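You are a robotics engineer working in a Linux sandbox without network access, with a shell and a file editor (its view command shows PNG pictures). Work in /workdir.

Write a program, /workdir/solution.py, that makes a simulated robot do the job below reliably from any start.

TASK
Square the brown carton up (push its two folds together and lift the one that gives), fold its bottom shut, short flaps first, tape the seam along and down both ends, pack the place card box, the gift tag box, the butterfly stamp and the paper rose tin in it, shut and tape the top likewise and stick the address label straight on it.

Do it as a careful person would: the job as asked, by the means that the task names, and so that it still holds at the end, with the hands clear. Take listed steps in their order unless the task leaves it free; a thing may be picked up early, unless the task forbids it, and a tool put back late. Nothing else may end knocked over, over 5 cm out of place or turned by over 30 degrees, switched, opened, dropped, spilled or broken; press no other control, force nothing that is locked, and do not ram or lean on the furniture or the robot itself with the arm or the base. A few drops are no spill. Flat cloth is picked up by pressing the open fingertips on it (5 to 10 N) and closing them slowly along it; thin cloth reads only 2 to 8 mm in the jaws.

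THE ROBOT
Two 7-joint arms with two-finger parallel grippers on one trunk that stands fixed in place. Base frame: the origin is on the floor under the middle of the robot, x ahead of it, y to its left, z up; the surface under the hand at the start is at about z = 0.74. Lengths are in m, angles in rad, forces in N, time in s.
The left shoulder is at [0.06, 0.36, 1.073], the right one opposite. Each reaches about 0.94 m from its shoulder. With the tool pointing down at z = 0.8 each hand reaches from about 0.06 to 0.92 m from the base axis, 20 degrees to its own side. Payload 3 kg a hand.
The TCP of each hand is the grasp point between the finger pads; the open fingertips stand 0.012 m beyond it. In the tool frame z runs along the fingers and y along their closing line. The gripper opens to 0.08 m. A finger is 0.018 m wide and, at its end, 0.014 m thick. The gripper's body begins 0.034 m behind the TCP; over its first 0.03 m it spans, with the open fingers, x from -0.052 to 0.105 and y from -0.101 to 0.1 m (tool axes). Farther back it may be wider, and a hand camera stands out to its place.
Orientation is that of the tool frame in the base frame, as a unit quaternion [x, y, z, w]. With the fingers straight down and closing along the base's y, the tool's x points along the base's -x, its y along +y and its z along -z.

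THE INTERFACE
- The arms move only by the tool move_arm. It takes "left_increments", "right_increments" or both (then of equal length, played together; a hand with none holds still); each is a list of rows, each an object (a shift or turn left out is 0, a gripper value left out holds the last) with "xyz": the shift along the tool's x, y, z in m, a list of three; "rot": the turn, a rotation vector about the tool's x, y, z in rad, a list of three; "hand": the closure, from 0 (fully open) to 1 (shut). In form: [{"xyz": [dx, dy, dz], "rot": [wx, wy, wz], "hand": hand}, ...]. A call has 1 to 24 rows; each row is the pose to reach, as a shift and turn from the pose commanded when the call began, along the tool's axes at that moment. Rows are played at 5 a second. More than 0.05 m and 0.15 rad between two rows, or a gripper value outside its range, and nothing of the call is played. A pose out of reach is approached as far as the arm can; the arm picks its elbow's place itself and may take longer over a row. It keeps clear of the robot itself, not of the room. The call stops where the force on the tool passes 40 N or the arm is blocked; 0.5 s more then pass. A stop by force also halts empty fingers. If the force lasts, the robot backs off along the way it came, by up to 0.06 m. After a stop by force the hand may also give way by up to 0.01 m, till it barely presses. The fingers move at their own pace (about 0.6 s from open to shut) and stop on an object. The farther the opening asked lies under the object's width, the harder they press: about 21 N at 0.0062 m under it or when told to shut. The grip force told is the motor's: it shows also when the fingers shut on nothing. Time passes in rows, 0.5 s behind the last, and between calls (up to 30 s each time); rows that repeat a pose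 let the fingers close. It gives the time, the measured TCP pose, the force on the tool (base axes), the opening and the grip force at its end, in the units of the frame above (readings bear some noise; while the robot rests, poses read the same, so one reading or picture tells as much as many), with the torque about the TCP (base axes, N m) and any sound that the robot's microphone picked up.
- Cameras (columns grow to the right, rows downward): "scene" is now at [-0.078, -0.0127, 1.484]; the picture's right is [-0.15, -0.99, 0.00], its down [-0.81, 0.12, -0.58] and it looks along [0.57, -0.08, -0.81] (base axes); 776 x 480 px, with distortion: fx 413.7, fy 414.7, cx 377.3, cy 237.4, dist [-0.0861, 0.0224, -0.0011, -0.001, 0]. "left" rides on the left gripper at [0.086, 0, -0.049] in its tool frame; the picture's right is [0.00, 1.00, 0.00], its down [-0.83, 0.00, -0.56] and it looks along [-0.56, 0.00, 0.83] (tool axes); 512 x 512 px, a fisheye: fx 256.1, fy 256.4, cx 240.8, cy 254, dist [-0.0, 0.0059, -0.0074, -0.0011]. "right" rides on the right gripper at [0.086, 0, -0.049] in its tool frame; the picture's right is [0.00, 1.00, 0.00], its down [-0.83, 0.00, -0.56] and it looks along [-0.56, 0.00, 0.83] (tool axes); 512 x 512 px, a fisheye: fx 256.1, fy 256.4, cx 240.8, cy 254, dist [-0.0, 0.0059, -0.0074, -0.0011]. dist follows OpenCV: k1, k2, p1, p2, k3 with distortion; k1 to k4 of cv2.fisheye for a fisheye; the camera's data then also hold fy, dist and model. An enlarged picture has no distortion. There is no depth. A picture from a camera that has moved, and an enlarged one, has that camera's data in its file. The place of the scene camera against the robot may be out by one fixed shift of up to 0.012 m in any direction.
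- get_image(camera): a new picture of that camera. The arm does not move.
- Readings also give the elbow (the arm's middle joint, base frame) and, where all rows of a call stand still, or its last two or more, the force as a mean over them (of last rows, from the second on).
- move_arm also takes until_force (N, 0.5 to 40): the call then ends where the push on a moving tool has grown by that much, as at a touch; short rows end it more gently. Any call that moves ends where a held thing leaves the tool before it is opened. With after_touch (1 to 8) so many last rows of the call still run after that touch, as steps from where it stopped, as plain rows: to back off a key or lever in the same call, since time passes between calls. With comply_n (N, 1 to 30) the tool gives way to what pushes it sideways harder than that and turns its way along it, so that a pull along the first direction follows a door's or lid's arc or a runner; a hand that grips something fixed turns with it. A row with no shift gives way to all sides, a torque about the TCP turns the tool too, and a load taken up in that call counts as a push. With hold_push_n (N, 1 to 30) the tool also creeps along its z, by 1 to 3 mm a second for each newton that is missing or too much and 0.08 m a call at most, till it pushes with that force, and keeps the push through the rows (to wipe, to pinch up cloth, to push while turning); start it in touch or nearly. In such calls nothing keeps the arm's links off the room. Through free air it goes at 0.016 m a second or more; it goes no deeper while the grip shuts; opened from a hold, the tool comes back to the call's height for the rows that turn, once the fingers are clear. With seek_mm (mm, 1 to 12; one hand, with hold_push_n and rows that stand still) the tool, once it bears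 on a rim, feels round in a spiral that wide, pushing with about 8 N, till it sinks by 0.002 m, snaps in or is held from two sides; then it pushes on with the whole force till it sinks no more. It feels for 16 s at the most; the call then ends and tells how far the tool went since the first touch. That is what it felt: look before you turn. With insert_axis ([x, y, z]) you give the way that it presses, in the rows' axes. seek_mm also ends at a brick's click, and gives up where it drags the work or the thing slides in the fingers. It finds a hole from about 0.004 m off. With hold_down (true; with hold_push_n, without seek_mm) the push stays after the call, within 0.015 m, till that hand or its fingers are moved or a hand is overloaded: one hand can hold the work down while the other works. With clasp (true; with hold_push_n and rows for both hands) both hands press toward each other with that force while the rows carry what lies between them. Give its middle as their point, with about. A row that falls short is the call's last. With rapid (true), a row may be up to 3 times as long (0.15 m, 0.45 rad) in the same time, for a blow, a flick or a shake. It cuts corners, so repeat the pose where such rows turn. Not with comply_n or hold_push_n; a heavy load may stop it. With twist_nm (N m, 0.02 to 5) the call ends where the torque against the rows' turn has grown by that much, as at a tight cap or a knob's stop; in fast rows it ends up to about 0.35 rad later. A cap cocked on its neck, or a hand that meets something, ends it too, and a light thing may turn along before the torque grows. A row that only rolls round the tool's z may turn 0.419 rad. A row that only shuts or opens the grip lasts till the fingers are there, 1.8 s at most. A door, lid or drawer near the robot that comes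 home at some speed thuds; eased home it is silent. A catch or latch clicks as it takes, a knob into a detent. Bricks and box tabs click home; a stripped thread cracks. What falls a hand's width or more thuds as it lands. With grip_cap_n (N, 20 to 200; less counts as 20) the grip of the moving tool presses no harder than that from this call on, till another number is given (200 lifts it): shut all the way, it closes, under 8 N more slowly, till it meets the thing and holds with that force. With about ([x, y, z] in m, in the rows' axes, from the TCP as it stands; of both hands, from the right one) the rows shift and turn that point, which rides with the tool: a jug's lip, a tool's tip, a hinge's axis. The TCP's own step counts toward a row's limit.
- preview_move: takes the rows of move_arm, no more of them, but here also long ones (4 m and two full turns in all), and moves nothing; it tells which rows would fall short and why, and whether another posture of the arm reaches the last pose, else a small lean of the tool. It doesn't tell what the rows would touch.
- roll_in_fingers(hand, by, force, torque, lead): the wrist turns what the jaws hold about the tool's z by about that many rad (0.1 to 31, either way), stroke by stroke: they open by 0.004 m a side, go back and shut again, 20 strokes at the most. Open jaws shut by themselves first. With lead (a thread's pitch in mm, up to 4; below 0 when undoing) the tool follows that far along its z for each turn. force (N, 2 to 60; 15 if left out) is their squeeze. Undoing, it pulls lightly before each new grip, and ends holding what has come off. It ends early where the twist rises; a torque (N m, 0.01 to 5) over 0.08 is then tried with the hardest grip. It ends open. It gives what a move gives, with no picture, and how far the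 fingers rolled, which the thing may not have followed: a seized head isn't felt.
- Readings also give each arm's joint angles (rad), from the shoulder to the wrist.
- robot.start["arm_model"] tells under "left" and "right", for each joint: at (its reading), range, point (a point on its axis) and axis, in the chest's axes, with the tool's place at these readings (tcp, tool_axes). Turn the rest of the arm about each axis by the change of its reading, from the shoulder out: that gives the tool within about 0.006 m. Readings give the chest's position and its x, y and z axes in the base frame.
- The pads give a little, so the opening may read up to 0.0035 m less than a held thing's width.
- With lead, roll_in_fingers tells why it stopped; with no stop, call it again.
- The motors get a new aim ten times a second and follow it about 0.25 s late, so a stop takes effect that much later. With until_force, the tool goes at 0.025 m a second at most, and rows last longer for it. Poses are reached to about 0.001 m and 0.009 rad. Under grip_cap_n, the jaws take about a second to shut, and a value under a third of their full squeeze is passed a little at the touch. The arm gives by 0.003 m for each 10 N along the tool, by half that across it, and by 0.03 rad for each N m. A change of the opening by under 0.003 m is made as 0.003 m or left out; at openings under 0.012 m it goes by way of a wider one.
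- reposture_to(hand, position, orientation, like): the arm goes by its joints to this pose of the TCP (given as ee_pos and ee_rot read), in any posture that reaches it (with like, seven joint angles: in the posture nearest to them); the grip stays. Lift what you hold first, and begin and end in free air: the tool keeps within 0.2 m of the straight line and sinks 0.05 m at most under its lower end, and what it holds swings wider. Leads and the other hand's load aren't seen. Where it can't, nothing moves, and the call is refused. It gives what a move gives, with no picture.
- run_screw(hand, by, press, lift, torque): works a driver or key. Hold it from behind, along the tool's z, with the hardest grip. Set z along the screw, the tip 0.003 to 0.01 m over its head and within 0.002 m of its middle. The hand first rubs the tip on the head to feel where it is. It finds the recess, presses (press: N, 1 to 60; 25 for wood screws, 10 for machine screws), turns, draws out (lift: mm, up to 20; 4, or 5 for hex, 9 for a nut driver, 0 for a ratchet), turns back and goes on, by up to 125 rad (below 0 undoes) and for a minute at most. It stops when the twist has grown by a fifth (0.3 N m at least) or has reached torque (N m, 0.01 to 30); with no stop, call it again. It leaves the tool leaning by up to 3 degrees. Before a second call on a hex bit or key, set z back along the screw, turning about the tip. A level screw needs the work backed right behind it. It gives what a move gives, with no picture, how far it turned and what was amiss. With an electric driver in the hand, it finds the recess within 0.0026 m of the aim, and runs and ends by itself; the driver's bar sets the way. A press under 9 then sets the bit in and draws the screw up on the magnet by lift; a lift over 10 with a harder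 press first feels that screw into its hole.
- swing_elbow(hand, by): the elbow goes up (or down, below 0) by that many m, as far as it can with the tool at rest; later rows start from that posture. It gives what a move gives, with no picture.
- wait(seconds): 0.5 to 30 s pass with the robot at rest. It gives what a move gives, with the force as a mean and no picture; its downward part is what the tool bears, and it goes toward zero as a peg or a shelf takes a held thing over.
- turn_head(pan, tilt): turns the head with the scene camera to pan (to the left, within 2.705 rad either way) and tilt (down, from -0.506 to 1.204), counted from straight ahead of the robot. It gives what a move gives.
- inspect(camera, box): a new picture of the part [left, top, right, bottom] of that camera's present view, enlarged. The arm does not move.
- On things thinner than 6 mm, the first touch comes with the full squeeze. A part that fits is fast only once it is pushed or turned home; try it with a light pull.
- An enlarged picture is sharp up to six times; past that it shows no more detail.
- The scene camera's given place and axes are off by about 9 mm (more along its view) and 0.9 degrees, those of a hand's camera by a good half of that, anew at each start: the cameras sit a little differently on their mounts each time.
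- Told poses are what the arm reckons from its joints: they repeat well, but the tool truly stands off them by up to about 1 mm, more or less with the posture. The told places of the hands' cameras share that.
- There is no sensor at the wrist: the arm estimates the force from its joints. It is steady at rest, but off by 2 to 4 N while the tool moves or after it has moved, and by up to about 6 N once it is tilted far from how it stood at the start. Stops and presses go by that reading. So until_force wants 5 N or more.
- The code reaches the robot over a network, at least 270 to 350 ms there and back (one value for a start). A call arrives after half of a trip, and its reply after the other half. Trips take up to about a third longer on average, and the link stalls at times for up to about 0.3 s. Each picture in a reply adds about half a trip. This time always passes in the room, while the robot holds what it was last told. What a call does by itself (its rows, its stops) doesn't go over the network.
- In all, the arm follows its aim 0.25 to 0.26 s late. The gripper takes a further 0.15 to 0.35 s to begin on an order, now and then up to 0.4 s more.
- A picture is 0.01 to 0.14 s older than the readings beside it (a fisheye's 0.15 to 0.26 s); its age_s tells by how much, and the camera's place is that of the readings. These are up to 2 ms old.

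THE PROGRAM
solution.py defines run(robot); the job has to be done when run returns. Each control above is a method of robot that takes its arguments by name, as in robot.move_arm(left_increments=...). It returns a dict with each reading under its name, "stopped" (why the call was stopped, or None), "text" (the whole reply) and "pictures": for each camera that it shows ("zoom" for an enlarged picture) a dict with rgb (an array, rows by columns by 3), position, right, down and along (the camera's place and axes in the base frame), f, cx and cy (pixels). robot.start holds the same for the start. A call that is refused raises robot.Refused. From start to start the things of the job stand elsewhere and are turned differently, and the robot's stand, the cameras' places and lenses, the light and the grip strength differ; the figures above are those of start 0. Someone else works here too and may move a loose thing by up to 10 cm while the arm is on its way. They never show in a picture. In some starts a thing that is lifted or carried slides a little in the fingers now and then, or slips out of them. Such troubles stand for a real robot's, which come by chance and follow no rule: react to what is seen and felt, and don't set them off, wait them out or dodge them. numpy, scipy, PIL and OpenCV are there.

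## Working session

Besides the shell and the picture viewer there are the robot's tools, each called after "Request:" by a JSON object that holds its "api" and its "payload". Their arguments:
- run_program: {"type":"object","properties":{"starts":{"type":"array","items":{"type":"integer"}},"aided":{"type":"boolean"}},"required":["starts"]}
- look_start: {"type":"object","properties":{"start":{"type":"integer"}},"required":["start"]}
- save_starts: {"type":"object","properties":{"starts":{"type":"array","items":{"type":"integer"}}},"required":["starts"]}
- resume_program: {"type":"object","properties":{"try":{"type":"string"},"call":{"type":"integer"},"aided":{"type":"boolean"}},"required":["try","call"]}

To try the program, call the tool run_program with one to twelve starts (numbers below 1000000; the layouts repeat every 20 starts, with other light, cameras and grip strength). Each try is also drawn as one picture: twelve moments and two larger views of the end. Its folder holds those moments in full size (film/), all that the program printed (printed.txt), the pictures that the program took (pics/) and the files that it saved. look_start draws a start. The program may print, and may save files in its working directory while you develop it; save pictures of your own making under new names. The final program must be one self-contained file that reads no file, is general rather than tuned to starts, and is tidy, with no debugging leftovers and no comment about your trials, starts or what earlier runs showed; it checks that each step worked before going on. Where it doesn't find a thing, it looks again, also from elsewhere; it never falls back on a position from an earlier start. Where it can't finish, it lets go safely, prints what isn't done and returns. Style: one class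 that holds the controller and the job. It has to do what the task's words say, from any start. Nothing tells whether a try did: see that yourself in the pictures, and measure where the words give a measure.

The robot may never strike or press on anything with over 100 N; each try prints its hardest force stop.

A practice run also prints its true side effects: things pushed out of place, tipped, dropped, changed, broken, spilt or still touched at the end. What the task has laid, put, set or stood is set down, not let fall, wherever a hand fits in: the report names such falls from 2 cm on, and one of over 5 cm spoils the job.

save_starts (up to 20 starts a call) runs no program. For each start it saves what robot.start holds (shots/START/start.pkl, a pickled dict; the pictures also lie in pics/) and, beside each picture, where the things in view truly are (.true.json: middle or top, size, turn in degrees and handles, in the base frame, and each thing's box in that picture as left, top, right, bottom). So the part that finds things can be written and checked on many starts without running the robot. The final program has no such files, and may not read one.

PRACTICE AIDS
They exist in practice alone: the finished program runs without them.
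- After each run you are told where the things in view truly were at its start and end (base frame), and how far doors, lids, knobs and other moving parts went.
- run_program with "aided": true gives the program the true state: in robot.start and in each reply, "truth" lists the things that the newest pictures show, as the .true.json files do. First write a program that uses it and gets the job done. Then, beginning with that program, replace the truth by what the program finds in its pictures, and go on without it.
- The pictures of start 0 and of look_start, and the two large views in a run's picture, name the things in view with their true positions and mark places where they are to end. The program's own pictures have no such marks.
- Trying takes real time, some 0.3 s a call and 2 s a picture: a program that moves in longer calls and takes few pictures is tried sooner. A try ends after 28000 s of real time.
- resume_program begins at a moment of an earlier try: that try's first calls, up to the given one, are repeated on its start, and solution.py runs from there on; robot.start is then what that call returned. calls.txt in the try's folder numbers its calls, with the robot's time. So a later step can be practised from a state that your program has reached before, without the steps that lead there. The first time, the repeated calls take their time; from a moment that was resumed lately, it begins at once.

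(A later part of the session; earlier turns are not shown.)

```bash
cd /workdir; ls -R runs/002_start0; cat runs/002_start0/calls.txt; cat runs/002_start0/printed.txt | head -70; python3 -c "
from PIL import Image; import glob
for f in sorted(glob.glob('runs/002_start0/pics/*.png')): print(f,Image.open(f).size)"
```

```text
runs/002_start0:
calls.txt
film
film.png
pics
printed.txt
solution.py

runs/002_start0/film:
00_0s.png
01_0s.png
02_5s.png
03_5s.png
04_5s.png
05_5s.png
06_11s.png
07_11s.png
08_11s.png
09_11s.png
10_12s.png
11_12s.png

runs/002_start0/pics:
000_left.json
000_left.png
000_right.json
000_right.png
000_scene.json
000_scene.png
002_zoom.json
002_zoom.png
003_zoom.json
003_zoom.png
004_zoom.json
004_zoom.png
005_zoom.json
005_zoom.png
006_zoom.json
006_zoom.png
007_zoom.json
007_zoom.png
009_zoom.json
009_zoom.png
010_zoom.json
010_zoom.png
012_zoom.json
012_zoom.png
015_zoom.json
015_zoom.png
1 2.7 s move_arm
2 3.0 s inspect
3 3.4 s inspect
4 3.9 s inspect
5 4.3 s inspect
6 4.8 s inspect
7 5.3 s inspect
8 5.7 s inspect
9 6.2 s inspect
10 8.3 s move_arm
11 8.6 s inspect
12 11.3 s move_arm
13 11.6 s inspect
[
{
"name": "brown carton",
"centre": [
0.365,
0.015,
0.742
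],
"size": [
0.22,
0.101,
0.004
],
"yaw": -88.0,
"tilt": 0,
"foot_top_z": [
0.74,
0.743
]
},
{
"name": "place card box",
"centre": [
0.489,

time_s: 2.7
left_ee_pos: [0.5276, 0.3127, 1.071]
left_ee_rot: [0.0, 1.0, 0.0, 0.0]
left_force: [0.0, -0.2, -0.3]
left_ft_torque: [-0.02, 0.07, 0.05]
left_finger_gap: 0.0801
left_gripper_force: 0.1
left_joint angles: [0.016, -0.23, 0.08, 2.327, 0.023, 1.044, 0.082]
left_elbow: [0.0682, 0.353, 1.3992]
right_ee_pos: [0.4995, -0.5, 1.1004]
right_ee_rot: [0.0, 1.0, 0.002, 0.001]
right_force: [1.2, 1.0, 0.8]
right_ft_torque: [-0.07, 0.34, -0.23]
right_finger_gap: 0.0801
right_gripper_force: 0.1
right_joint angles: [-0.051, -0.291, -0.241, 2.302, -0.072, 1.122, -0.251]
right_elbow: [0.045, -0.3791, 1.3991]
right joints allow a turn about the tool's z of: [2.443, -4.189]
chest position: [-0.0, 0.0002, 1.073]
chest axes: [[1.0, -0.0001, -0.0001], [0.0001, 1.0, -0.0001], [0.0001, 0.0001, 1.0]]
head pan, tilt: [-0.147, 0.951] ['stopped', 'text', 'time_s', 'left_ee_pos', 'left_ee_rot', 'left_force', 'left_ft_torque', 'left_finger_gap', 'left_gripper_force', 'left_joint angles', 'left_elbow', 'right_ee_pos', 'right_ee_rot', 'right_force', 'right_ft_torque', 'right_finger_gap', 'right_gripper_force', 'right_joint angles', 'right_elbow', "right joints allow a turn about the tool's z of", 'chest position', 'chest axes', 'head pan, tilt', 'truth', 'pictures'] []
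time_s: 8.3
left_ee_pos: [0.5273, 0.3126, 1.0712]
left_ee_rot: [0.0, 1.0, 0.0, 0.0]
left_force: [-0.2, -1.0, 0.5]
left_ft_torque: [0.1, 0.07, -0.03]
left_finger_gap: 0.0801
left_gripper_force: 0.1
left_joint angles: [0.016, -0.23, 0.08, 2.327, 0.021, 1.044, 0.082]
left_elbow: [0.0682, 0.353, 1.3992]
right_ee_pos: [0.4493, -0.3303, 0.9187]
right_ee_rot: [0.002, 1.0, -0.003, -0.001]
right_force: [-0.5, 0.5, 1.3]
right_ft_torque: [-0.06, -0.06, -0.04]
right_finger_gap: 0.0801
right_gripper_force: 0.1
right_joint angles: [0.094, -0.192, -0.017, 2.742, -0.017, 0.593, 0.094]
right_elbow: [0.081, -0.3588, 1.399]
right joints allow a turn about the tool's z of: [2.094, -3.84]
chest position: [-0.0003, 0.0, 1.073]
chest axes: [[1.0, 0.0, 0.0001], [0.0, 1.0, 0.0001], [-0.0001, -0.0001, 1.0]]
head pan, tilt: [-0.147, 0.951] ['stopped', 'text', 'time_s', 'left_ee_pos', 'left_ee_rot', 'left_force', 'left_ft_torque', 'left_finger_gap', 'left_gripper_force', 'left_joint angles', 'left_elbow', 'right_ee_pos', 'right_ee_rot', 'right_force', 'right_ft_torque', 'right_finger_gap', 'right_gripper_force', 'right_joint angles', 'right_elbow', "right joints allow a turn about the tool's z of", 'chest position', 'chest axes', 'head pan, tilt', 'truth', 'pictures'] []
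0.96 times; it has an f, cx and cy of its own
time_s: 11.3
left_ee_pos: [0.5275, 0.3127, 1.0711]
runs/002_start0/pics/000_left.png (512, 512)
runs/002_start0/pics/000_right.png (512, 512)
runs/002_start0/pics/000_scene.png (776, 480)
runs/002_start0/pics/002_zoom.png (776, 481)
runs/002_start0/pics/003_zoom.png (776, 481)
runs/002_start0/pics/004_zoom.png (776, 481)
runs/002_start0/pics/005_zoom.png (776, 481)
runs/002_start0/pics/006_zoom.png (776, 481)
runs/002_start0/pics/007_zoom.png (776, 481)
runs/002_start0/pics/009_zoom.png (776, 481)
runs/002_start0/pics/010_zoom.png (776, 481)
runs/002_start0/pics/012_zoom.png (512, 512)
runs/002_start0/pics/015_zoom.png (512, 512)
```

```bash
cd /workdir; mkdir -p tools; cat > tools/mont.py <<'EOF'
import sys
from PIL import Image, ImageDraw
# usage: mont.py out cols scale files...
out=sys.argv[1]; cols=int(sys.argv[2]); sc=float(sys.argv[3]); fs=sys.argv[4:]
ims=[Image.open(f).convert('RGB') for f in fs]
ims=[i.resize((int(i.width*sc),int(i.height*sc)),Image.LANCZOS) if sc!=1 else i for i in ims]
w=max(i.width for i in ims); h=max(i.height for i in ims)
rows=(len(ims)+cols-1)//cols
M=Image.new('RGB',(w*cols,h*rows))
for k,(i,f) in enumerate(zip(ims,fs)):
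    ImageDraw.Draw(i).text((3,3),f.split('/')[-1],fill=(255,0,255))
    M.paste(i,(w*(k%cols),h*(k//cols)))
M.save(out)
EOF
P=runs/002_start0/pics; python3 tools/mont.py /tmp/a.png 2 1 $P/003_zoom.png $P/004_zoom.png $P/005_zoom.png $P/006_zoom.png;  python3 tools/mont.py /tmp/b.png 2 1 $P/007_zoom.png $P/009_zoom.png $P/010_zoom.png $P/002_zoom.png $P/012_zoom.png $P/015_zoom.png
```

```text
(no output)
```

View /tmp/a.png

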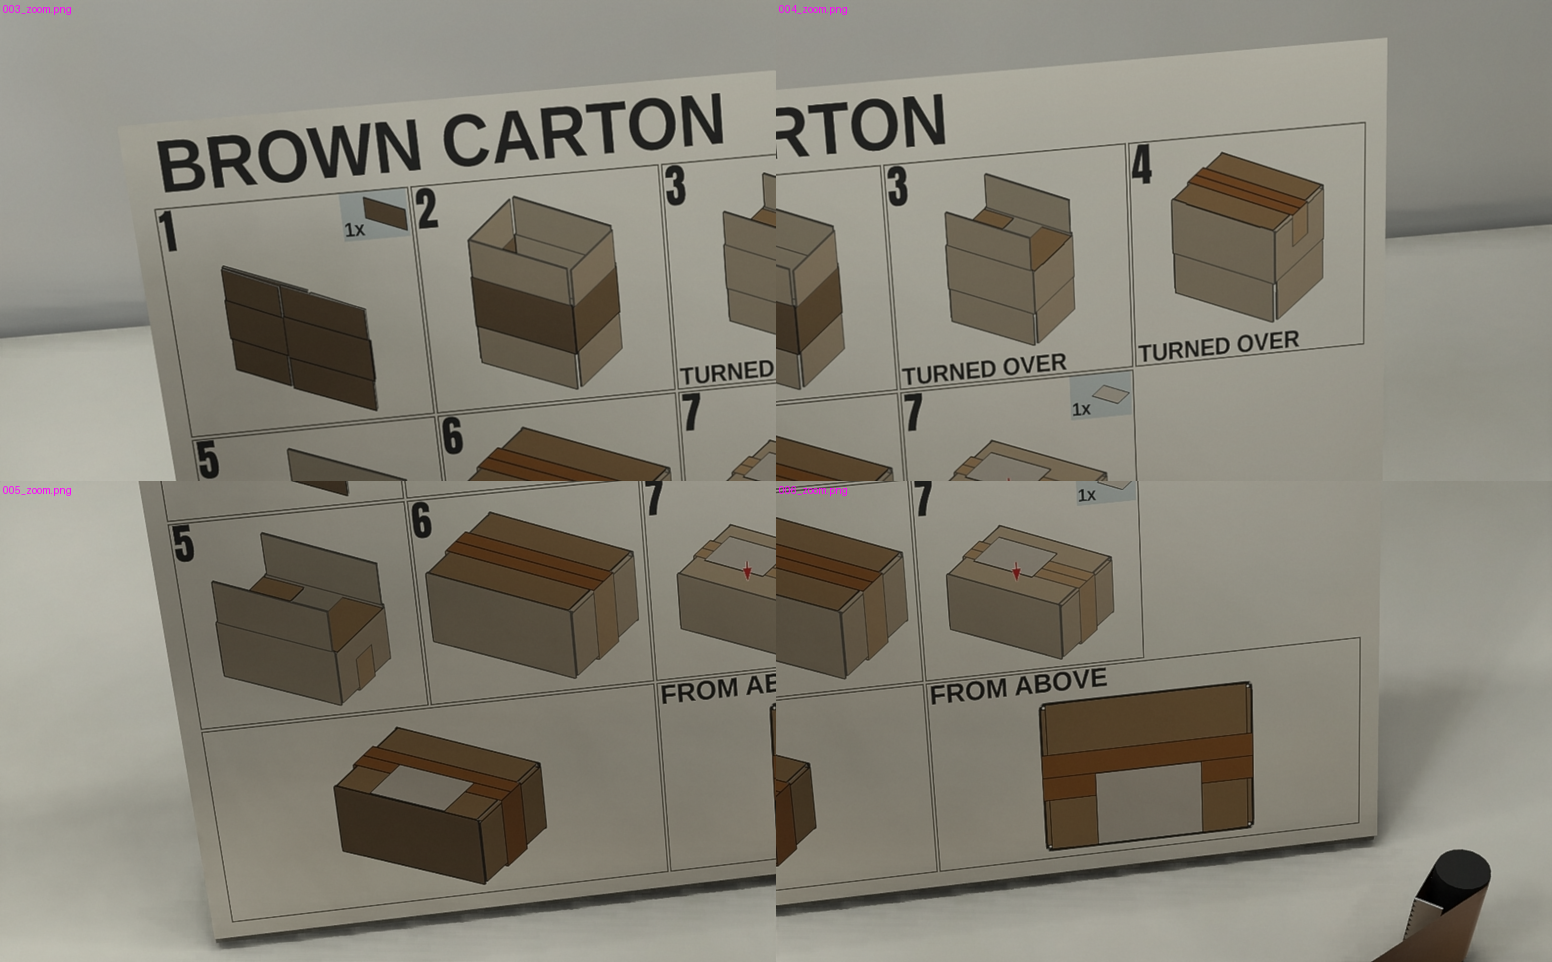

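View /tmp/b.png

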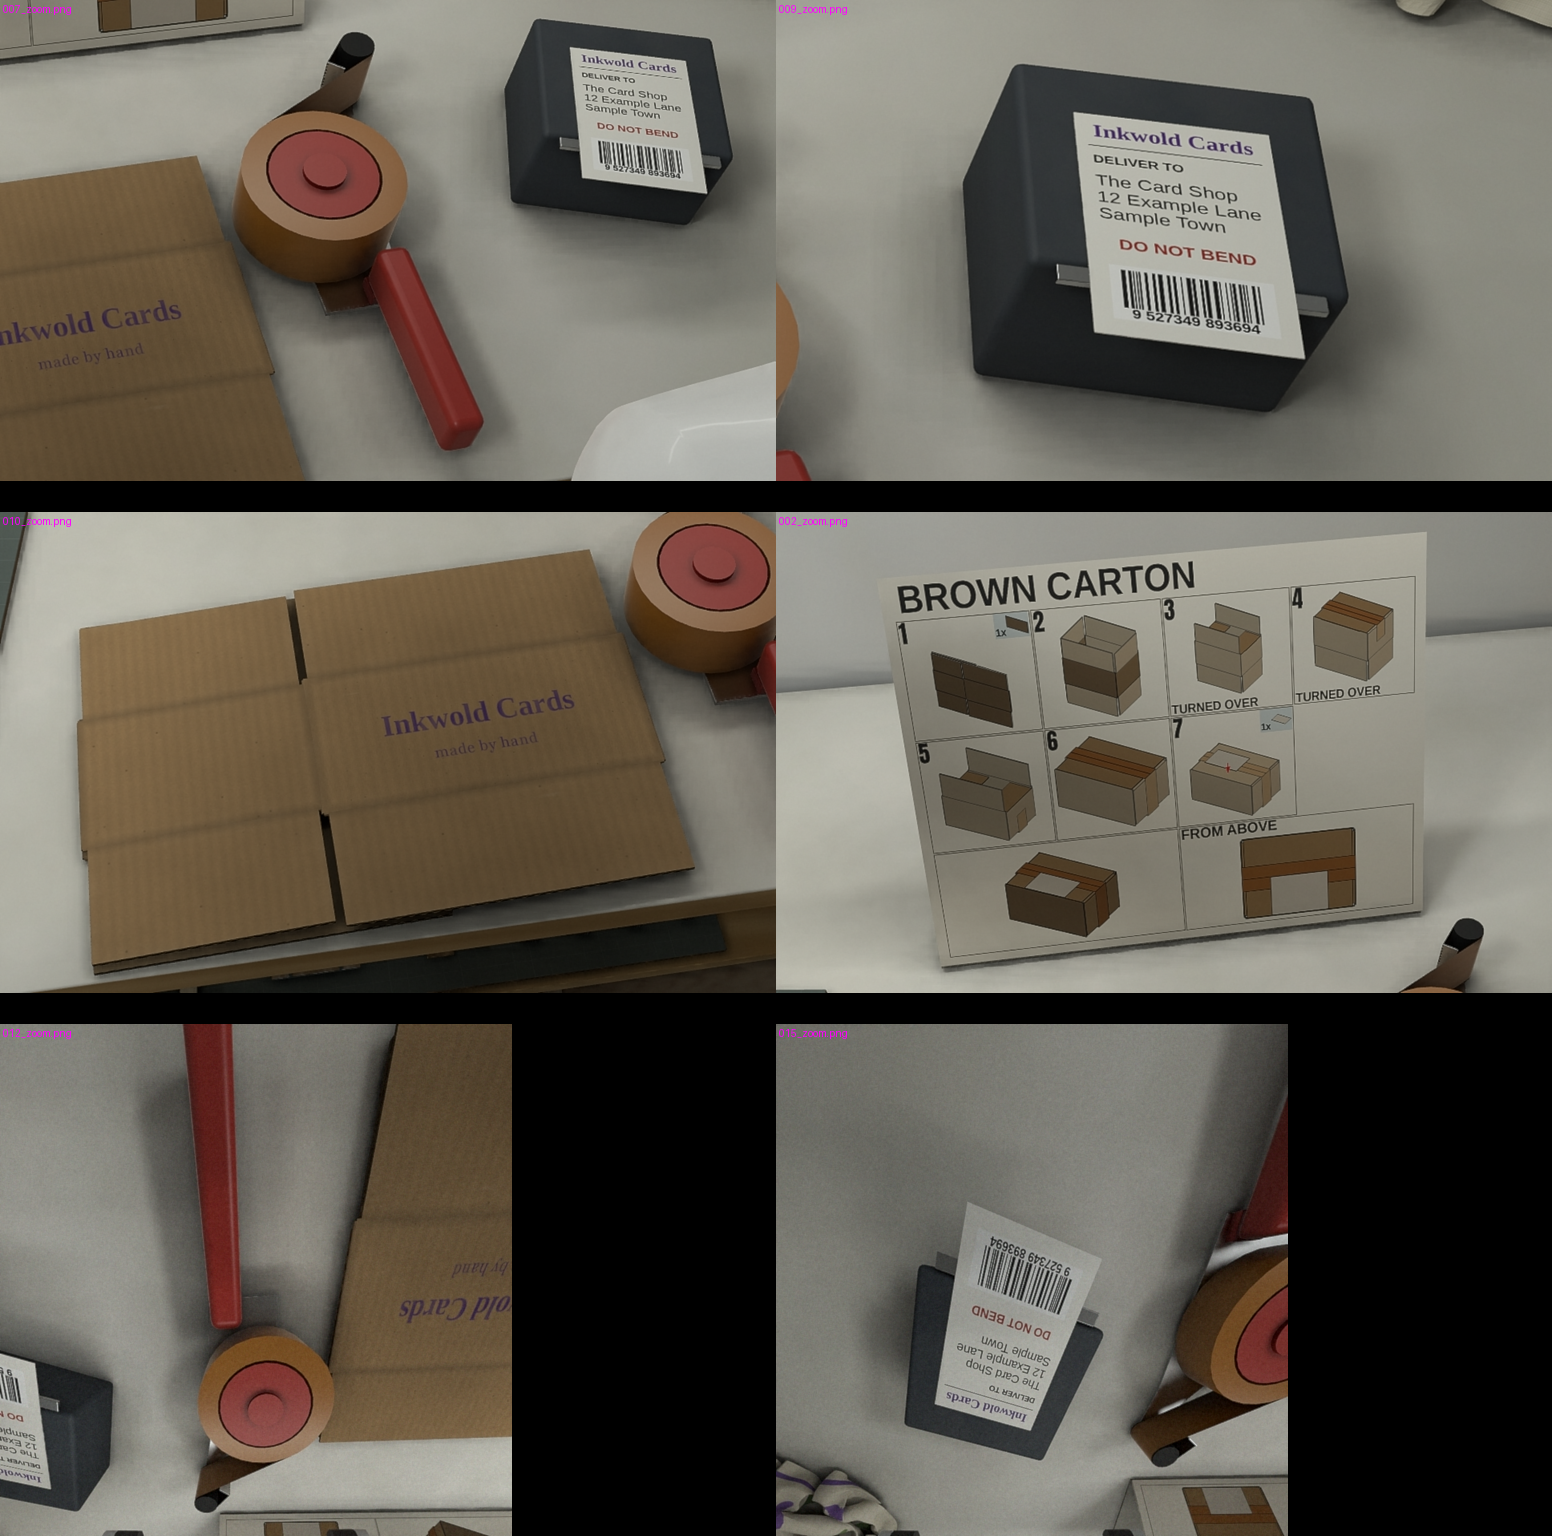

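```bash
cd /workdir; mkdir -p dev; cat > dev/base.py <<'EOF'
import numpy as np, json, pickle, cv2
from scipy.spatial.transform import Rotation as Rot, Slerp
np.set_printoptions(precision=4, suppress=True, linewidth=200)
X,Y,Z=np.eye(3)
def unit(v):
    v=np.asarray(v,float); return v/np.linalg.norm(v)
def frame(z,x=None,y=None):
    z=unit(z)
    if x is not None:
        x=np.asarray(x,float); x=unit(x-z*(x@z)); y=np.cross(z,x)
    else:
        y=np.asarray(y,float); y=unit(y-z*(y@z)); x=np.cross(y,z)
    return Rot.from_matrix(np.c_[x,y,z])
def turn(axis,deg): return Rot.from_rotvec(unit(axis)*np.radians(deg))
DOWN=Rot.from_quat([0,1,0,0])
class Base:
    def __init__(s,robot):
        s.robot=robot; s.r=robot.start; s.cmd={}; s.T={}
        for h in ('left','right'): s.cmd[h]=s.pose(h)
        s.note(robot.start)
    def note(s,r):
        s.r=r
        for t in r.get('truth') or []: s.T[t['name']]=t
        return r
    def pose(s,h): return np.array(s.r[h+'_ee_pos']),Rot.from_quat(s.r[h+'_ee_rot'])
    def force(s,h): return np.array(s.r[h+'_force'])
    def sync(s,*hs):
        for h in hs or ('left','right'): s.cmd[h]=s.pose(h)
    def path(s,left=None,right=None,step=0.045,rstep=0.14,hand=None,settle=0,**kw):
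        """left/right: lists of (p,R) waypoints, equal length when both are given"""
        W={h:w for h,w in (('left',left),('right',right)) if w is not None}
        rows={h:[] for h in W}; cur={h:s.cmd[h] for h in W}
        for i in range(len(next(iter(W.values())))):
            n=1
            for h in W:
                p,R=W[h][i]; n=max(n,int(np.ceil(np.linalg.norm(np.array(p)-cur[h][0])/step-1e-6)),int(np.ceil((cur[h][1].inv()*R).magnitude()/rstep-1e-6)))
            for h in W:
                p,R=W[h][i]; p=np.array(p,float); p0,R0=cur[h]; rv=(R0.inv()*R).as_rotvec()
                rows[h]+=[(p0+(p-p0)*k/n,R0*Rot.from_rotvec(rv*k/n)) for k in range(1,n+1)]
                cur[h]=(p,R)
        for h in W: rows[h]+=[rows[h][-1]]*settle
        N=len(next(iter(rows.values())))
        for a in range(0,N,24):
            args={}
            for h in W:
                p0,R0=s.cmd[h]; L=[]
                for p,R in rows[h][a:a+24]:
                    d={'xyz':[float(v) for v in R0.inv().apply(p-p0)],'rot':[float(v) for v in (R0.inv()*R).as_rotvec()]}
                    if hand is not None:
                        g=hand.get(h) if isinstance(hand,dict) else hand
                        if g is not None: d['hand']=float(g)
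                    L.append(d)
                args[h+'_increments']=L
            s.note(s.robot.move_arm(**args,**kw))
            for h in W: s.cmd[h]=rows[h][a:a+24][-1]
            head=s.r['text'].split('time_s')[0].strip()
            if head: print('   >>',head[:400])
            if s.r['stopped'] or 'hold_push_n' in kw or 'comply_n' in kw:
                s.sync(*W)
                if s.r['stopped']: print('   STOP',s.r['stopped']); return False
            for h in W:
                p,R=s.pose(h); e=np.linalg.norm(p-s.cmd[h][0]); a_=(R.inv()*s.cmd[h][1]).magnitude()
                if e>0.012 or a_>0.08:
                    print('   OFF',h,round(e,4),round(a_,3),s.r[h+'_joint angles']); s.sync(h); return False
        return True
    def go(s,h,p=None,R=None,**kw):
        return s.path(**{h:[(s.cmd[h][0] if p is None else p,s.cmd[h][1] if R is None else R)]},**kw)
    def by(s,h,d,**kw): return s.go(h,s.cmd[h][0]+np.array(d),**kw)
    def grip(s,h,v,**kw): return s.go(h,hand=v,**kw)
    def show(s,tag='',hs=('left','right')):
        for h in hs:
            print(tag,h[0],'t',s.r['time_s'],'p',np.array(s.r[h+'_ee_pos']),'e',np.round((s.pose(h)[0]-s.cmd[h][0])*1e3,1),'F',s.r[h+'_force'],'gap',s.r[h+'_finger_gap'],'q',np.round(s.r[h+'_joint angles'],2))
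    def snap(s,cam='scene'):
        return s.note(s.robot.get_image(camera=cam))['pictures'][cam]
    def zoom(s,cam,box):
        return s.note(s.robot.inspect(camera=cam,box=[int(b) for b in box]))['pictures']['zoom']
    def cam_pose(s,eye,at,up):
        """tool pose that puts the hand camera at eye, looking at at; picture's down is along up"""
        a=unit(np.array(at)-np.array(eye)); d=np.array(up,float); d=unit(d-a*(d@a)); r=np.cross(d,a)
        C=np.c_[[0,1,0],[-0.8266,0,-0.5628],[-0.5628,0,0.8266]]
        R=Rot.from_matrix(np.c_[r,d,a]@C.T)
        return np.array(eye)-R.apply([0.0865,0,-0.0485]),R
    def carton(s,tag=''):
        out=[]
        for t in s.r.get('truth') or []:
            if t['name']=='brown carton': out.append(f"C {t['centre']} yaw {t['yaw']} tilt {t['tilt']}")
            elif t['name'].startswith('brown carton') and 'now' in t: out.append(''.join(w[0] for w in t['name'].split()[2:])+' %g'%t['now'])
        print(tag,'t',s.r['time_s'],' | '.join(sorted(out)))
EOF
cat > dev/e1.py <<'EOF'
def run(robot):
    s=Base(robot)
    g=np.array([0.403,-0.317,0.769])
    s.go('right',[0.5,-0.35,1.05],DOWN)
    for eye,at,up in [((0.50,-0.32,0.95),(0.50,-0.32,0.77),X),
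                      ((0.40,-0.32,1.0),(0.40,-0.32,0.77),X),
                      ((0.54,-0.33,0.90),(0.53,-0.33,0.77),X),
                      ((0.53,-0.22,0.90),(0.52,-0.33,0.77),X),
                      ((0.53,-0.43,0.93),(0.52,-0.33,0.77),X),
                      ((0.40,-0.44,0.93),(0.42,-0.33,0.76),X),
                      ]:
        p,R=s.cam_pose(eye,at,up)
        print(p)
        s.go('right',p,R); s.show(hs=['right'])
        s.zoom('right',[241-130,254-130,241+130,254+130])
    print(s.r['truth'])
EOF
cat dev/base.py dev/e1.py > solution.py
```

```text
(no output)
```

Request:
{"api": "run_program", "payload": {"starts": [0], "aided": true}}

```text
start 0: the program ran to its end; ended at 16 s after 13 calls; force stops 0; side effects: none; picture: runs/003_start0/film.png
truly, at the start (base frame, m): brown carton middle [0.365, 0.015, 0.742], turned -88.0 degrees; place card box middle [0.489, 0.374, 0.762], turned -8.0 degrees; brown carton inside top [0.32, 0.013, 0.818], turned -88.0 degrees; gift tag box middle [0.582, 0.364, 0.76], turned -8.0 degrees; butterfly stamp middle [0.471, 0.243, 0.759], turned -3.0 degrees; paper rose tin middle [0.564, 0.23, 0.762], turned -8.0 degrees; address label middle [0.439, -0.511, 0.815], turned -108.0 degrees; carton leaflet middle [0.714, -0.14, 0.873], turned -89.0 degrees; brown carton back top flap middle [0.458, -0.133, 0.751], turned to 0.0 degrees (shut 90.0, open 0.0); order board middle [0.527, 0.306, 0.743], turned -8.0 degrees; brown carton front top flap middle [0.453, 0.017, 0.742], turned to 0.0 degrees (shut 90.0, open 0.0); red parcel tape gun middle [0.403, -0.317, 0.769], turned 3.0 degrees; brown carton left top flap middle [0.448, 0.052, 0.748], turned to 0.0 degrees (shut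 90.0, open 0.0); brown carton back wall middle [0.369, -0.135, 0.751], turned to 178.0 degrees (shut 90.0, open 0.0); brown carton left wall middle [0.363, 0.05, 0.748], turned to 2.0 degrees (shut 90.0, open 0.0); brown carton back bottom flap middle [0.28, -0.138, 0.751], turned to 0.0 degrees (shut 90.0, open 0.0)
truly, at the end (base frame, m): brown carton middle [0.365, 0.015, 0.742], turned -88.0 degrees; place card box middle [0.489, 0.374, 0.762], turned -8.0 degrees; brown carton inside top [0.32, 0.013, 0.818], turned -88.0 degrees; gift tag box middle [0.582, 0.364, 0.76], turned -8.0 degrees; butterfly stamp middle [0.471, 0.243, 0.759], turned -3.0 degrees; paper rose tin middle [0.564, 0.23, 0.762], turned -8.0 degrees; address label middle [0.439, -0.511, 0.815], turned -108.0 degrees; red parcel tape gun middle [0.403, -0.317, 0.769], turned 3.0 degrees; label feeder middle [0.464, -0.519, 0.777], turned -108.0 degrees; brown carton right wall middle [0.37, -0.171, 0.744], turned to 2.0 degrees (shut 90.0, open 0.0); brown carton back top flap middle [0.458, -0.133, 0.751], turned to 0.0 degrees (shut 90.0, open 0.0); brown carton back wall middle [0.369, -0.135, 0.751], turned to 178.0 degrees (shut 90.0, open 0.0); brown carton right bottom flap middle [0.285, -0.173, 0.744], turned to -0.0 degrees (shut 90.0, open 0.0); brown carton back bottom flap middle [0.28, -0.138, 0.751], turned to 0.0 degrees (shut 90.0, open 0.0); order board middle [0.527, 0.306, 0.743], turned -8.0 degrees; carton leaflet middle [0.726, -0.14, 0.873], turned -88.0 degrees
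truly, parts that move: brown carton back top flap turns from 90 (shut) to 0 (open) degrees: 0 at the start, 0 to 0 on the way, 0 at the end; brown carton front top flap turns from 90 (shut) to 0 (open) degrees: 0 at the start, 0 to 0 on the way, 0 at the end; brown carton left top flap turns from 90 (shut) to 0 (open) degrees: 0 at the start, 0 to 0 on the way, 0 at the end; brown carton back wall turns from 90 (shut) to 0 (open) degrees: 178 at the start, 178 to 178 on the way, 178 at the end; brown carton left wall turns from 90 (shut) to 0 (open) degrees: 2 at the start, 2 to 2 on the way, 2 at the end; brown carton back bottom flap turns from 90 (shut) to 0 (open) degrees: 0 at the start, 0 to 0 on the way, 0 at the end; brown carton right top flap turns from 90 (shut) to 0 (open) degrees: -0 at the start, -0 to -0 on the way, -0 at the end; brown carton right wall turns from 90 (shut) to 0 (open) degrees: 2 at the start, 2 to 2 on the way, 2 at the end
ame': 'place card box', 'centre': [0.489, 0.374, 0.762], 'size': [0.055, 0.1, 0.032], 'yaw': -8.0, 'tilt': 0, 'foot_top_z': [0.746, 0.778]}, {'name': 'brown carton inside', 'top': [0.32, 0.013, 0.818], 'size': [0.208, 0.138], 'yaw': -88.0}, {'name': 'gift tag box', 'centre': [0.582, 0.364, 0.76], 'size': [0.05, 0.085, 0.028], 'yaw': -8.0, 'tilt': 0, 'foot_top_z': [0.746, 0.774]}, {'name': 'butterfly stamp', 'centre': [0.471, 0.243, 0.759], 'size': [0.05, 0.05, 0.026], 'yaw': -3.0, 'tilt': 0, 'foot_top_z': [0.746, 0.772]}, {'name': 'paper rose tin', 'centre': [0.564, 0.23, 0.762], 'size': [0.052, 0.052, 0.032], 'yaw': -8.0, 'tilt': 0, 'foot_top_z': [0.746, 0.778]}, {'name': 'address label', 'centre': [0.439, -0.511, 0.815], 'size': [0.076, 0.114, 0.0], 'yaw': -108.0, 'tilt': 0, 'foot_top_z': [0.814, 0.816]}, {'name':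 'red parcel tape gun', 'centre': [0.403, -0.317, 0.769], 'size': [0.307, 0.125, 0.058], 'yaw': 3.0, 'tilt': 0, 'foot_top_z': [0.74, 0.798], 'handles': [[0.311, -0.338, 0.769]]}, {'name': 'label feeder', 'centre': [0.464, -0.519, 0.777], 'size': [0.12, 0.118, 0.075], 'yaw': -108.0, 'tilt': 0, 'foot_top_z': [0.74, 0.815]}, {'name': 'brown carton right wall', 'centre': [0.37, -0.171, 0.744], 'moves': 'turns', 'axis': [-1.0, -0.03, 0.0], 'pivot': [0.368, -0.095, 0.743], 'now': 2.0, 'shut_open': [90.0, 0.0]}, {'name': 'brown carton back top flap', 'centre': [0.458, -0.133, 0.751], 'handles': [[0.488, -0.132, 0.751]], 'moves': 'turns', 'axis': [-0.03, 1.0, 0.0], 'pivot': [0.42, -0.134, 0.751], 'now': 0.0, 'shut_open': [90.0, 0.0]}, {'name': 'brown carton back wall', 'centre': [0.369, -0.135, 0.751], 'moves': 'turns', 'axis': [-1.0, -0.03, 0.0], 'pivot': [0.372, -0.245, 0.749], 'now': 178.0, 'shut_open': [90.0, 0.0]}, {'name': 'brown carton right bottom flap', 'centre': [0.285, -0.173, 0.744], 'handles': [[0.255, -0.15, 0.744]], 'moves': 'turns', 'axis': [-0.03, 1.0, -0.03], 'pivot': [0.323, -0.172, 0.744], 'now': -0.0, 'shut_open': [90.0, 0.0]}, {'name': 'brown carton back bottom flap', 'centre': [0.28, -0.138, 0.751], 'handles': [[0.252, -0.174, 0.751]], 'moves': 'turns', 'axis': [0.03, -1.0, 0.0], 'pivot': [0.318, -0.137, 0.751], 'now': 0.0, 'shut_open': [90.0, 0.0]}, {'name': 'order board', 'centre': [0.527, 0.306, 0.743], 'size': [0.19, 0.26, 0.006], 'yaw': -8.0, 'tilt': 0, 'foot_top_z': [0.74, 0.746]}, {'name': 'carton leaflet', 'centre': [0.726, -0.14, 0.873], 'size': [0.42, 0.193, 0.265], 'yaw': -88.0, 'tilt': 0, 'foot_top_z': [0.74, 1.005]}]
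```

```bash
cd /workdir; python3 tools/mont.py /tmp/a.png 3 1 runs/003_start0/pics/*zoom.png; grep -v "^\[{" runs/003_start0/printed.txt
```

```text
[ 0.5442 -0.32    0.8612]
 r t 3.7 p [ 0.5443 -0.32    0.8619] e [0.1 0.  0.7] F [-1.4, -2.7, -1.5] gap 0.0801 q [ 0.11  0.47 -0.05  1.96  0.06  1.32  0.03]
[ 0.4442 -0.32    0.9112]
 r t 5.5 p [ 0.4439 -0.3195  0.9108] e [-0.3  0.5 -0.4] F [-1.1, -1.9, -2.6] gap 0.0801 q [ 0.13  0.12 -0.04  2.33  0.06  1.28  0.05]
[ 0.5773 -0.33    0.8081]
 r t 7.6 p [ 0.5768 -0.3307  0.8077] e [-0.5 -0.7 -0.4] F [-1.6, -2.7, -1.5] gap 0.0801 q [ 0.09  0.7  -0.05  1.74  0.06  1.38  0.01]
[ 0.5689 -0.2789  0.8304]
 r t 10.2 p [ 0.5688 -0.2785  0.8309] e [-0.1  0.4  0.5] F [-1.6, -3.8, -1.1] gap 0.0801 q [ 0.43  0.78 -0.17  1.61 -0.23  1.62  0.6 ]
[ 0.5694 -0.3818  0.8528]
 r t 13.5 p [ 0.5697 -0.3821  0.8535] e [ 0.3 -0.3  0.7] F [-1.0, -2.1, -3.0] gap 0.0801 q [-0.18  0.65  0.02  1.73  0.31  1.54 -0.5 ]
[ 0.4527 -0.3944  0.8595]
 r t 15.4 p [ 0.452  -0.3942  0.8592] e [-0.7  0.2 -0.3] F [-0.4, -1.6, -3.1] gap 0.0801 q [-0.24  0.29 -0.01  2.3   0.38  1.24 -0.65]
```

View /tmp/a.png

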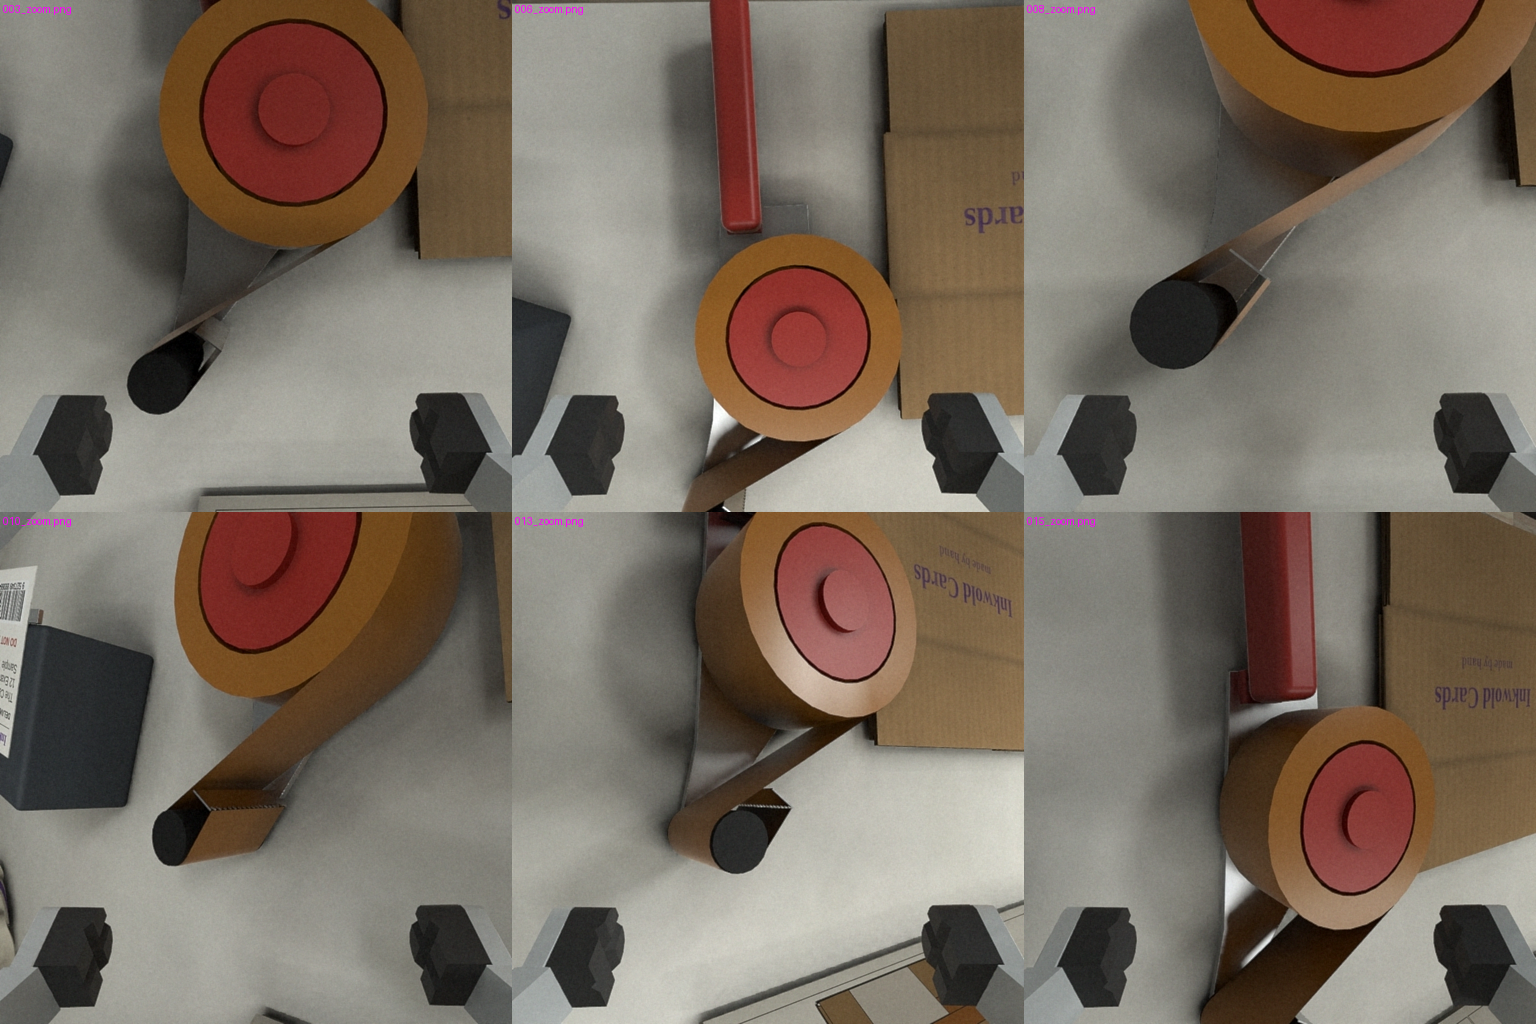

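```bash
cd /workdir; cat > tools/vis.py <<'EOF'
import numpy as np, json, cv2
from PIL import Image
def load(f):
    d=json.load(open(f.replace('.png','.json')))
    d={k:(np.array(v) if isinstance(v,list) else v) for k,v in d.items()}
    d['rgb']=np.array(Image.open(f).convert('RGB')); return d
def project(c,P):
    P=np.asarray(P,float)-c['position']; x,y,z=P@c['right'],P@c['down'],P@c['along']
    z=np.maximum(z,1e-6); x=x/z; y=y/z; k=c.get('dist')
    if c.get('model')=='fisheye':
        r=np.hypot(x,y)+1e-12; t=np.arctan(r); g=t*(1+k[0]*t**2+k[1]*t**4+k[2]*t**6+k[3]*t**8)/r; x=x*g; y=y*g
    elif k is not None:
        r2=x*x+y*y; g=1+k[0]*r2+k[1]*r2**2+k[4]*r2**3
        x,y=x*g+2*k[2]*x*y+k[3]*(r2+2*x*x),y*g+k[2]*(r2+2*y*y)+2*k[3]*x*y
    return np.stack([c['cx']+c['f']*x,c['cy']+c.get('fy',c['f'])*y],-1)
def ray(c,u,v):
    p=np.array([[[(u-c['cx'])/c['f'],(v-c['cy'])/c.get('fy',c['f'])]]],float)
    if c.get('model')=='fisheye': p=cv2.fisheye.undistortPoints(p,np.eye(3),c['dist'])
    elif c.get('dist') is not None: p=cv2.undistortPoints(p,np.eye(3),c['dist'])
    x,y=p[0,0]; d=c['along']+x*c['right']+y*c['down']; return d/np.linalg.norm(d)
def onz(c,u,v,z):
    d=ray(c,u,v); return c['position']+d*(z-c['position'][2])/d[2]
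def tri(obs):
    A=np.zeros((3,3)); b=np.zeros(3)
    for c,u,v in obs:
        d=ray(c,u,v); M=np.eye(3)-np.outer(d,d); A+=M; b+=M@c['position']
    return np.linalg.solve(A,b)
def rect(c,o,ex,ey,w,h,res):
    """image with pixel (i,j) at o+ex*i*res+ey*j*res"""
    I,J=np.meshgrid(np.arange(int(w/res)),np.arange(int(h/res)))
    P=np.array(o)+I[...,None]*res*np.array(ex)+J[...,None]*res*np.array(ey)
    uv=project(c,P).astype(np.float32)
    return cv2.remap(c['rgb'],uv[...,0],uv[...,1],cv2.INTER_LINEAR)
EOF
cat > /tmp/g.py <<'EOF'
import sys; sys.path.insert(0,'/workdir/tools')
from vis import *
np.set_printoptions(precision=4,suppress=True)
P='/workdir/runs/003_start0/pics/'
c=[load(P+f'{n:03d}_zoom.png') for n in (3,6,8,10,13,15)]
print('roller top',tri([(c[0],158,382),(c[2],1175-1024,324),(c[3],170,836-512),(c[4],739-512,841-512)]))
print('hub top',tri([(c[0],294,108),(c[1],798-512,338),(c[4],846-512,599-512),(c[5],1368-1024,821-512)]))
print('blade tip top',tri([(c[2],1257-1024,272),(c[3],210,809-512),(c[4],779-512,805-512)]))
print('blade root top',tri([(c[2],1230-1024,252),(c[3],195,791-512)]))
print('handle front top',tri([(c[1],742-512,228),(c[5],1288-1024,693-512)]))
ims=[]
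for k,z in ((0,0.794),(1,0.794),(1,0.742),(2,0.794)):
    im=rect(c[k],[0.24,-0.24,z],[1,0,0],[0,-1,0],0.34,0.15,0.0004).copy()
    for x in np.arange(0.24,0.58,0.02): cv2.line(im,(int(round((x-0.24)/0.0004)),0),(int(round((x-0.24)/0.0004)),12),(0,255,255),1); cv2.putText(im,'%.2f'%x,(int((x-0.24)/0.0004),24),0,0.35,(0,0,255))
    for y in np.arange(0.24,0.39,0.02): cv2.line(im,(0,int(round((y-0.24)/0.0004))),(12,int(round((y-0.24)/0.0004))),(0,255,255),1)
    ims.append(im)
Image.fromarray(np.vstack([np.hstack(ims[:2]),np.hstack(ims[2:])])).save('/tmp/a.png')
EOF
python3 /tmp/g.py
```

```text
roller top [ 0.5481 -0.3571  0.7921]
hub top [ 0.4427 -0.3044  0.7928]
blade tip top [ 0.5359 -0.3366  0.789 ]
blade root top [ 0.53   -0.3434  0.7907]
handle front top [ 0.3844 -0.3336  0.7711]
```

View /tmp/a.png

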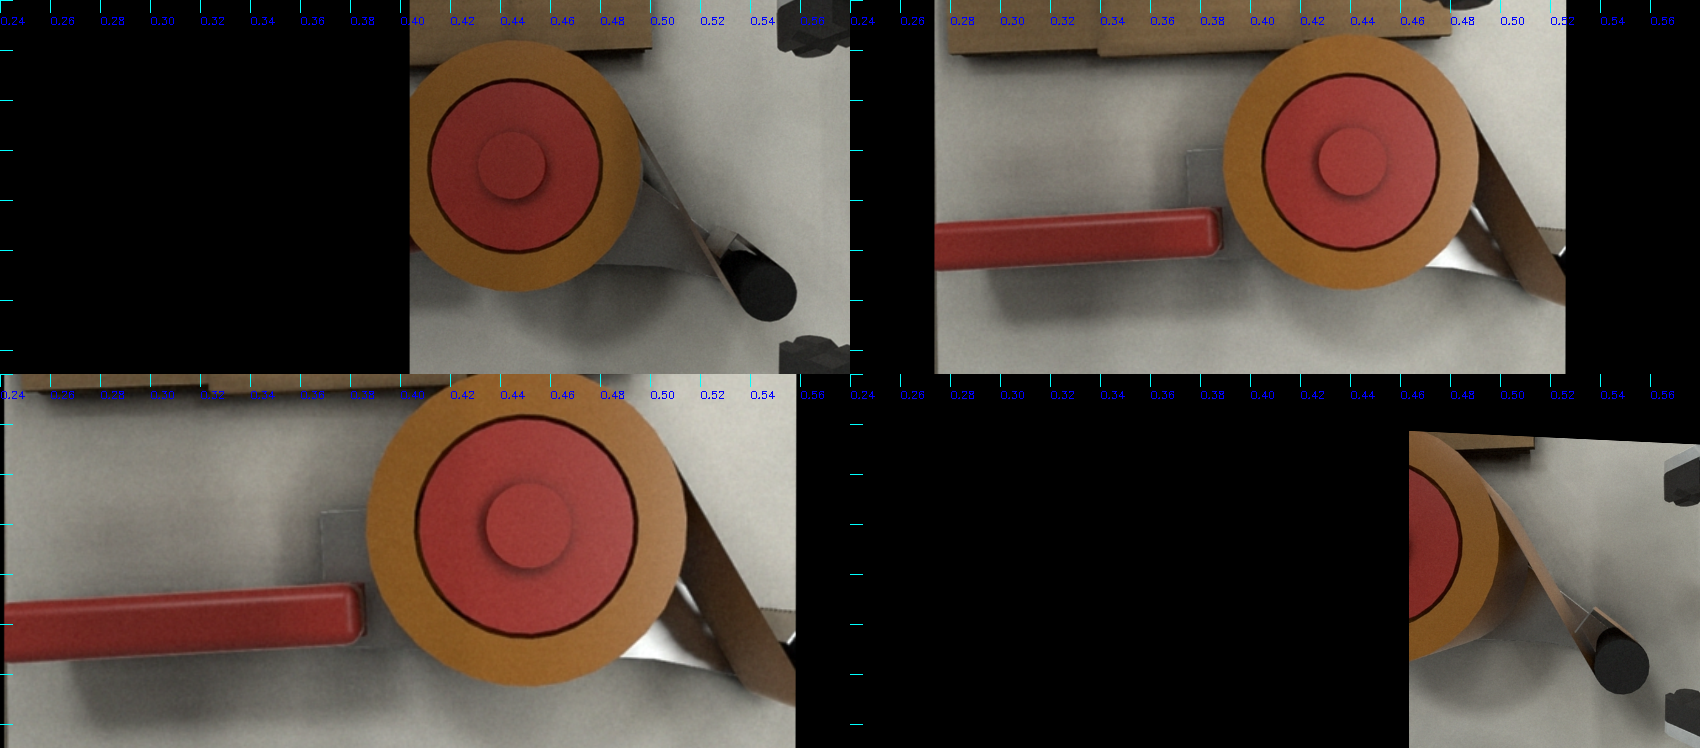

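```bash
cd /workdir; cat > dev/e2.py <<'EOF'
def run(robot):
    s=Base(robot)
    # left hand shown to the right camera
    pl=np.array([0.5,0.12,1.05])
    s.path(left=[(pl,DOWN)],right=[([0.45,-0.3,1.1],DOWN)])
    p,R=s.cam_pose([0.5,-0.2,1.1],[0.5,0.12,1.1],Z)
    p,R=[0.5,-0.17,1.10],frame([0,0.83,0.0-0.56*0],x=Z)
    p,R=np.array([0.5,-0.16,1.02]),frame([0,0.83,0.56],x=Z)
    p,R=np.array([0.5,-0.16,1.12]),frame([0,1,0],x=Z)
    s.go('right',p,R); s.show()
    s.zoom('right',[241-130,300-130,241+130,300+130]); s.snap('right')
    s.go('left',pl,turn(Z,-90)*DOWN,hand=0.7); s.show()
    s.zoom('right',[241-130,300-130,241+130,300+130]); s.snap('right')
    s.go('left',pl,turn(Z,90)*DOWN,hand=1); s.show()
    s.zoom('right',[241-130,300-130,241+130,300+130]); s.snap('scene')
    # square up
    Rl=frame(-Z,x=-Y); Rr=frame(-Z,x=Y)
    cx=0.51; yl=0.18; yr=-0.19
    s.path(left=[([cx,0.3,1.0],Rl),([cx,yl+0.02,0.8],Rl)],right=[([cx,-0.3,1.0],Rr),([cx-0.02,yr-0.018,0.83],Rr)],hand={'left':0.3,'right':1})
    s.show()
    s.by('left',[0,0,-0.06],until_force=5); s.show('touch',['left'])
    s.by('right',[0,0,-0.09],until_force=5); s.show('touch',['right'])
    s.snap(); s.carton()
EOF
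cat dev/base.py dev/e2.py > solution.py
```

```text
(no output)
```

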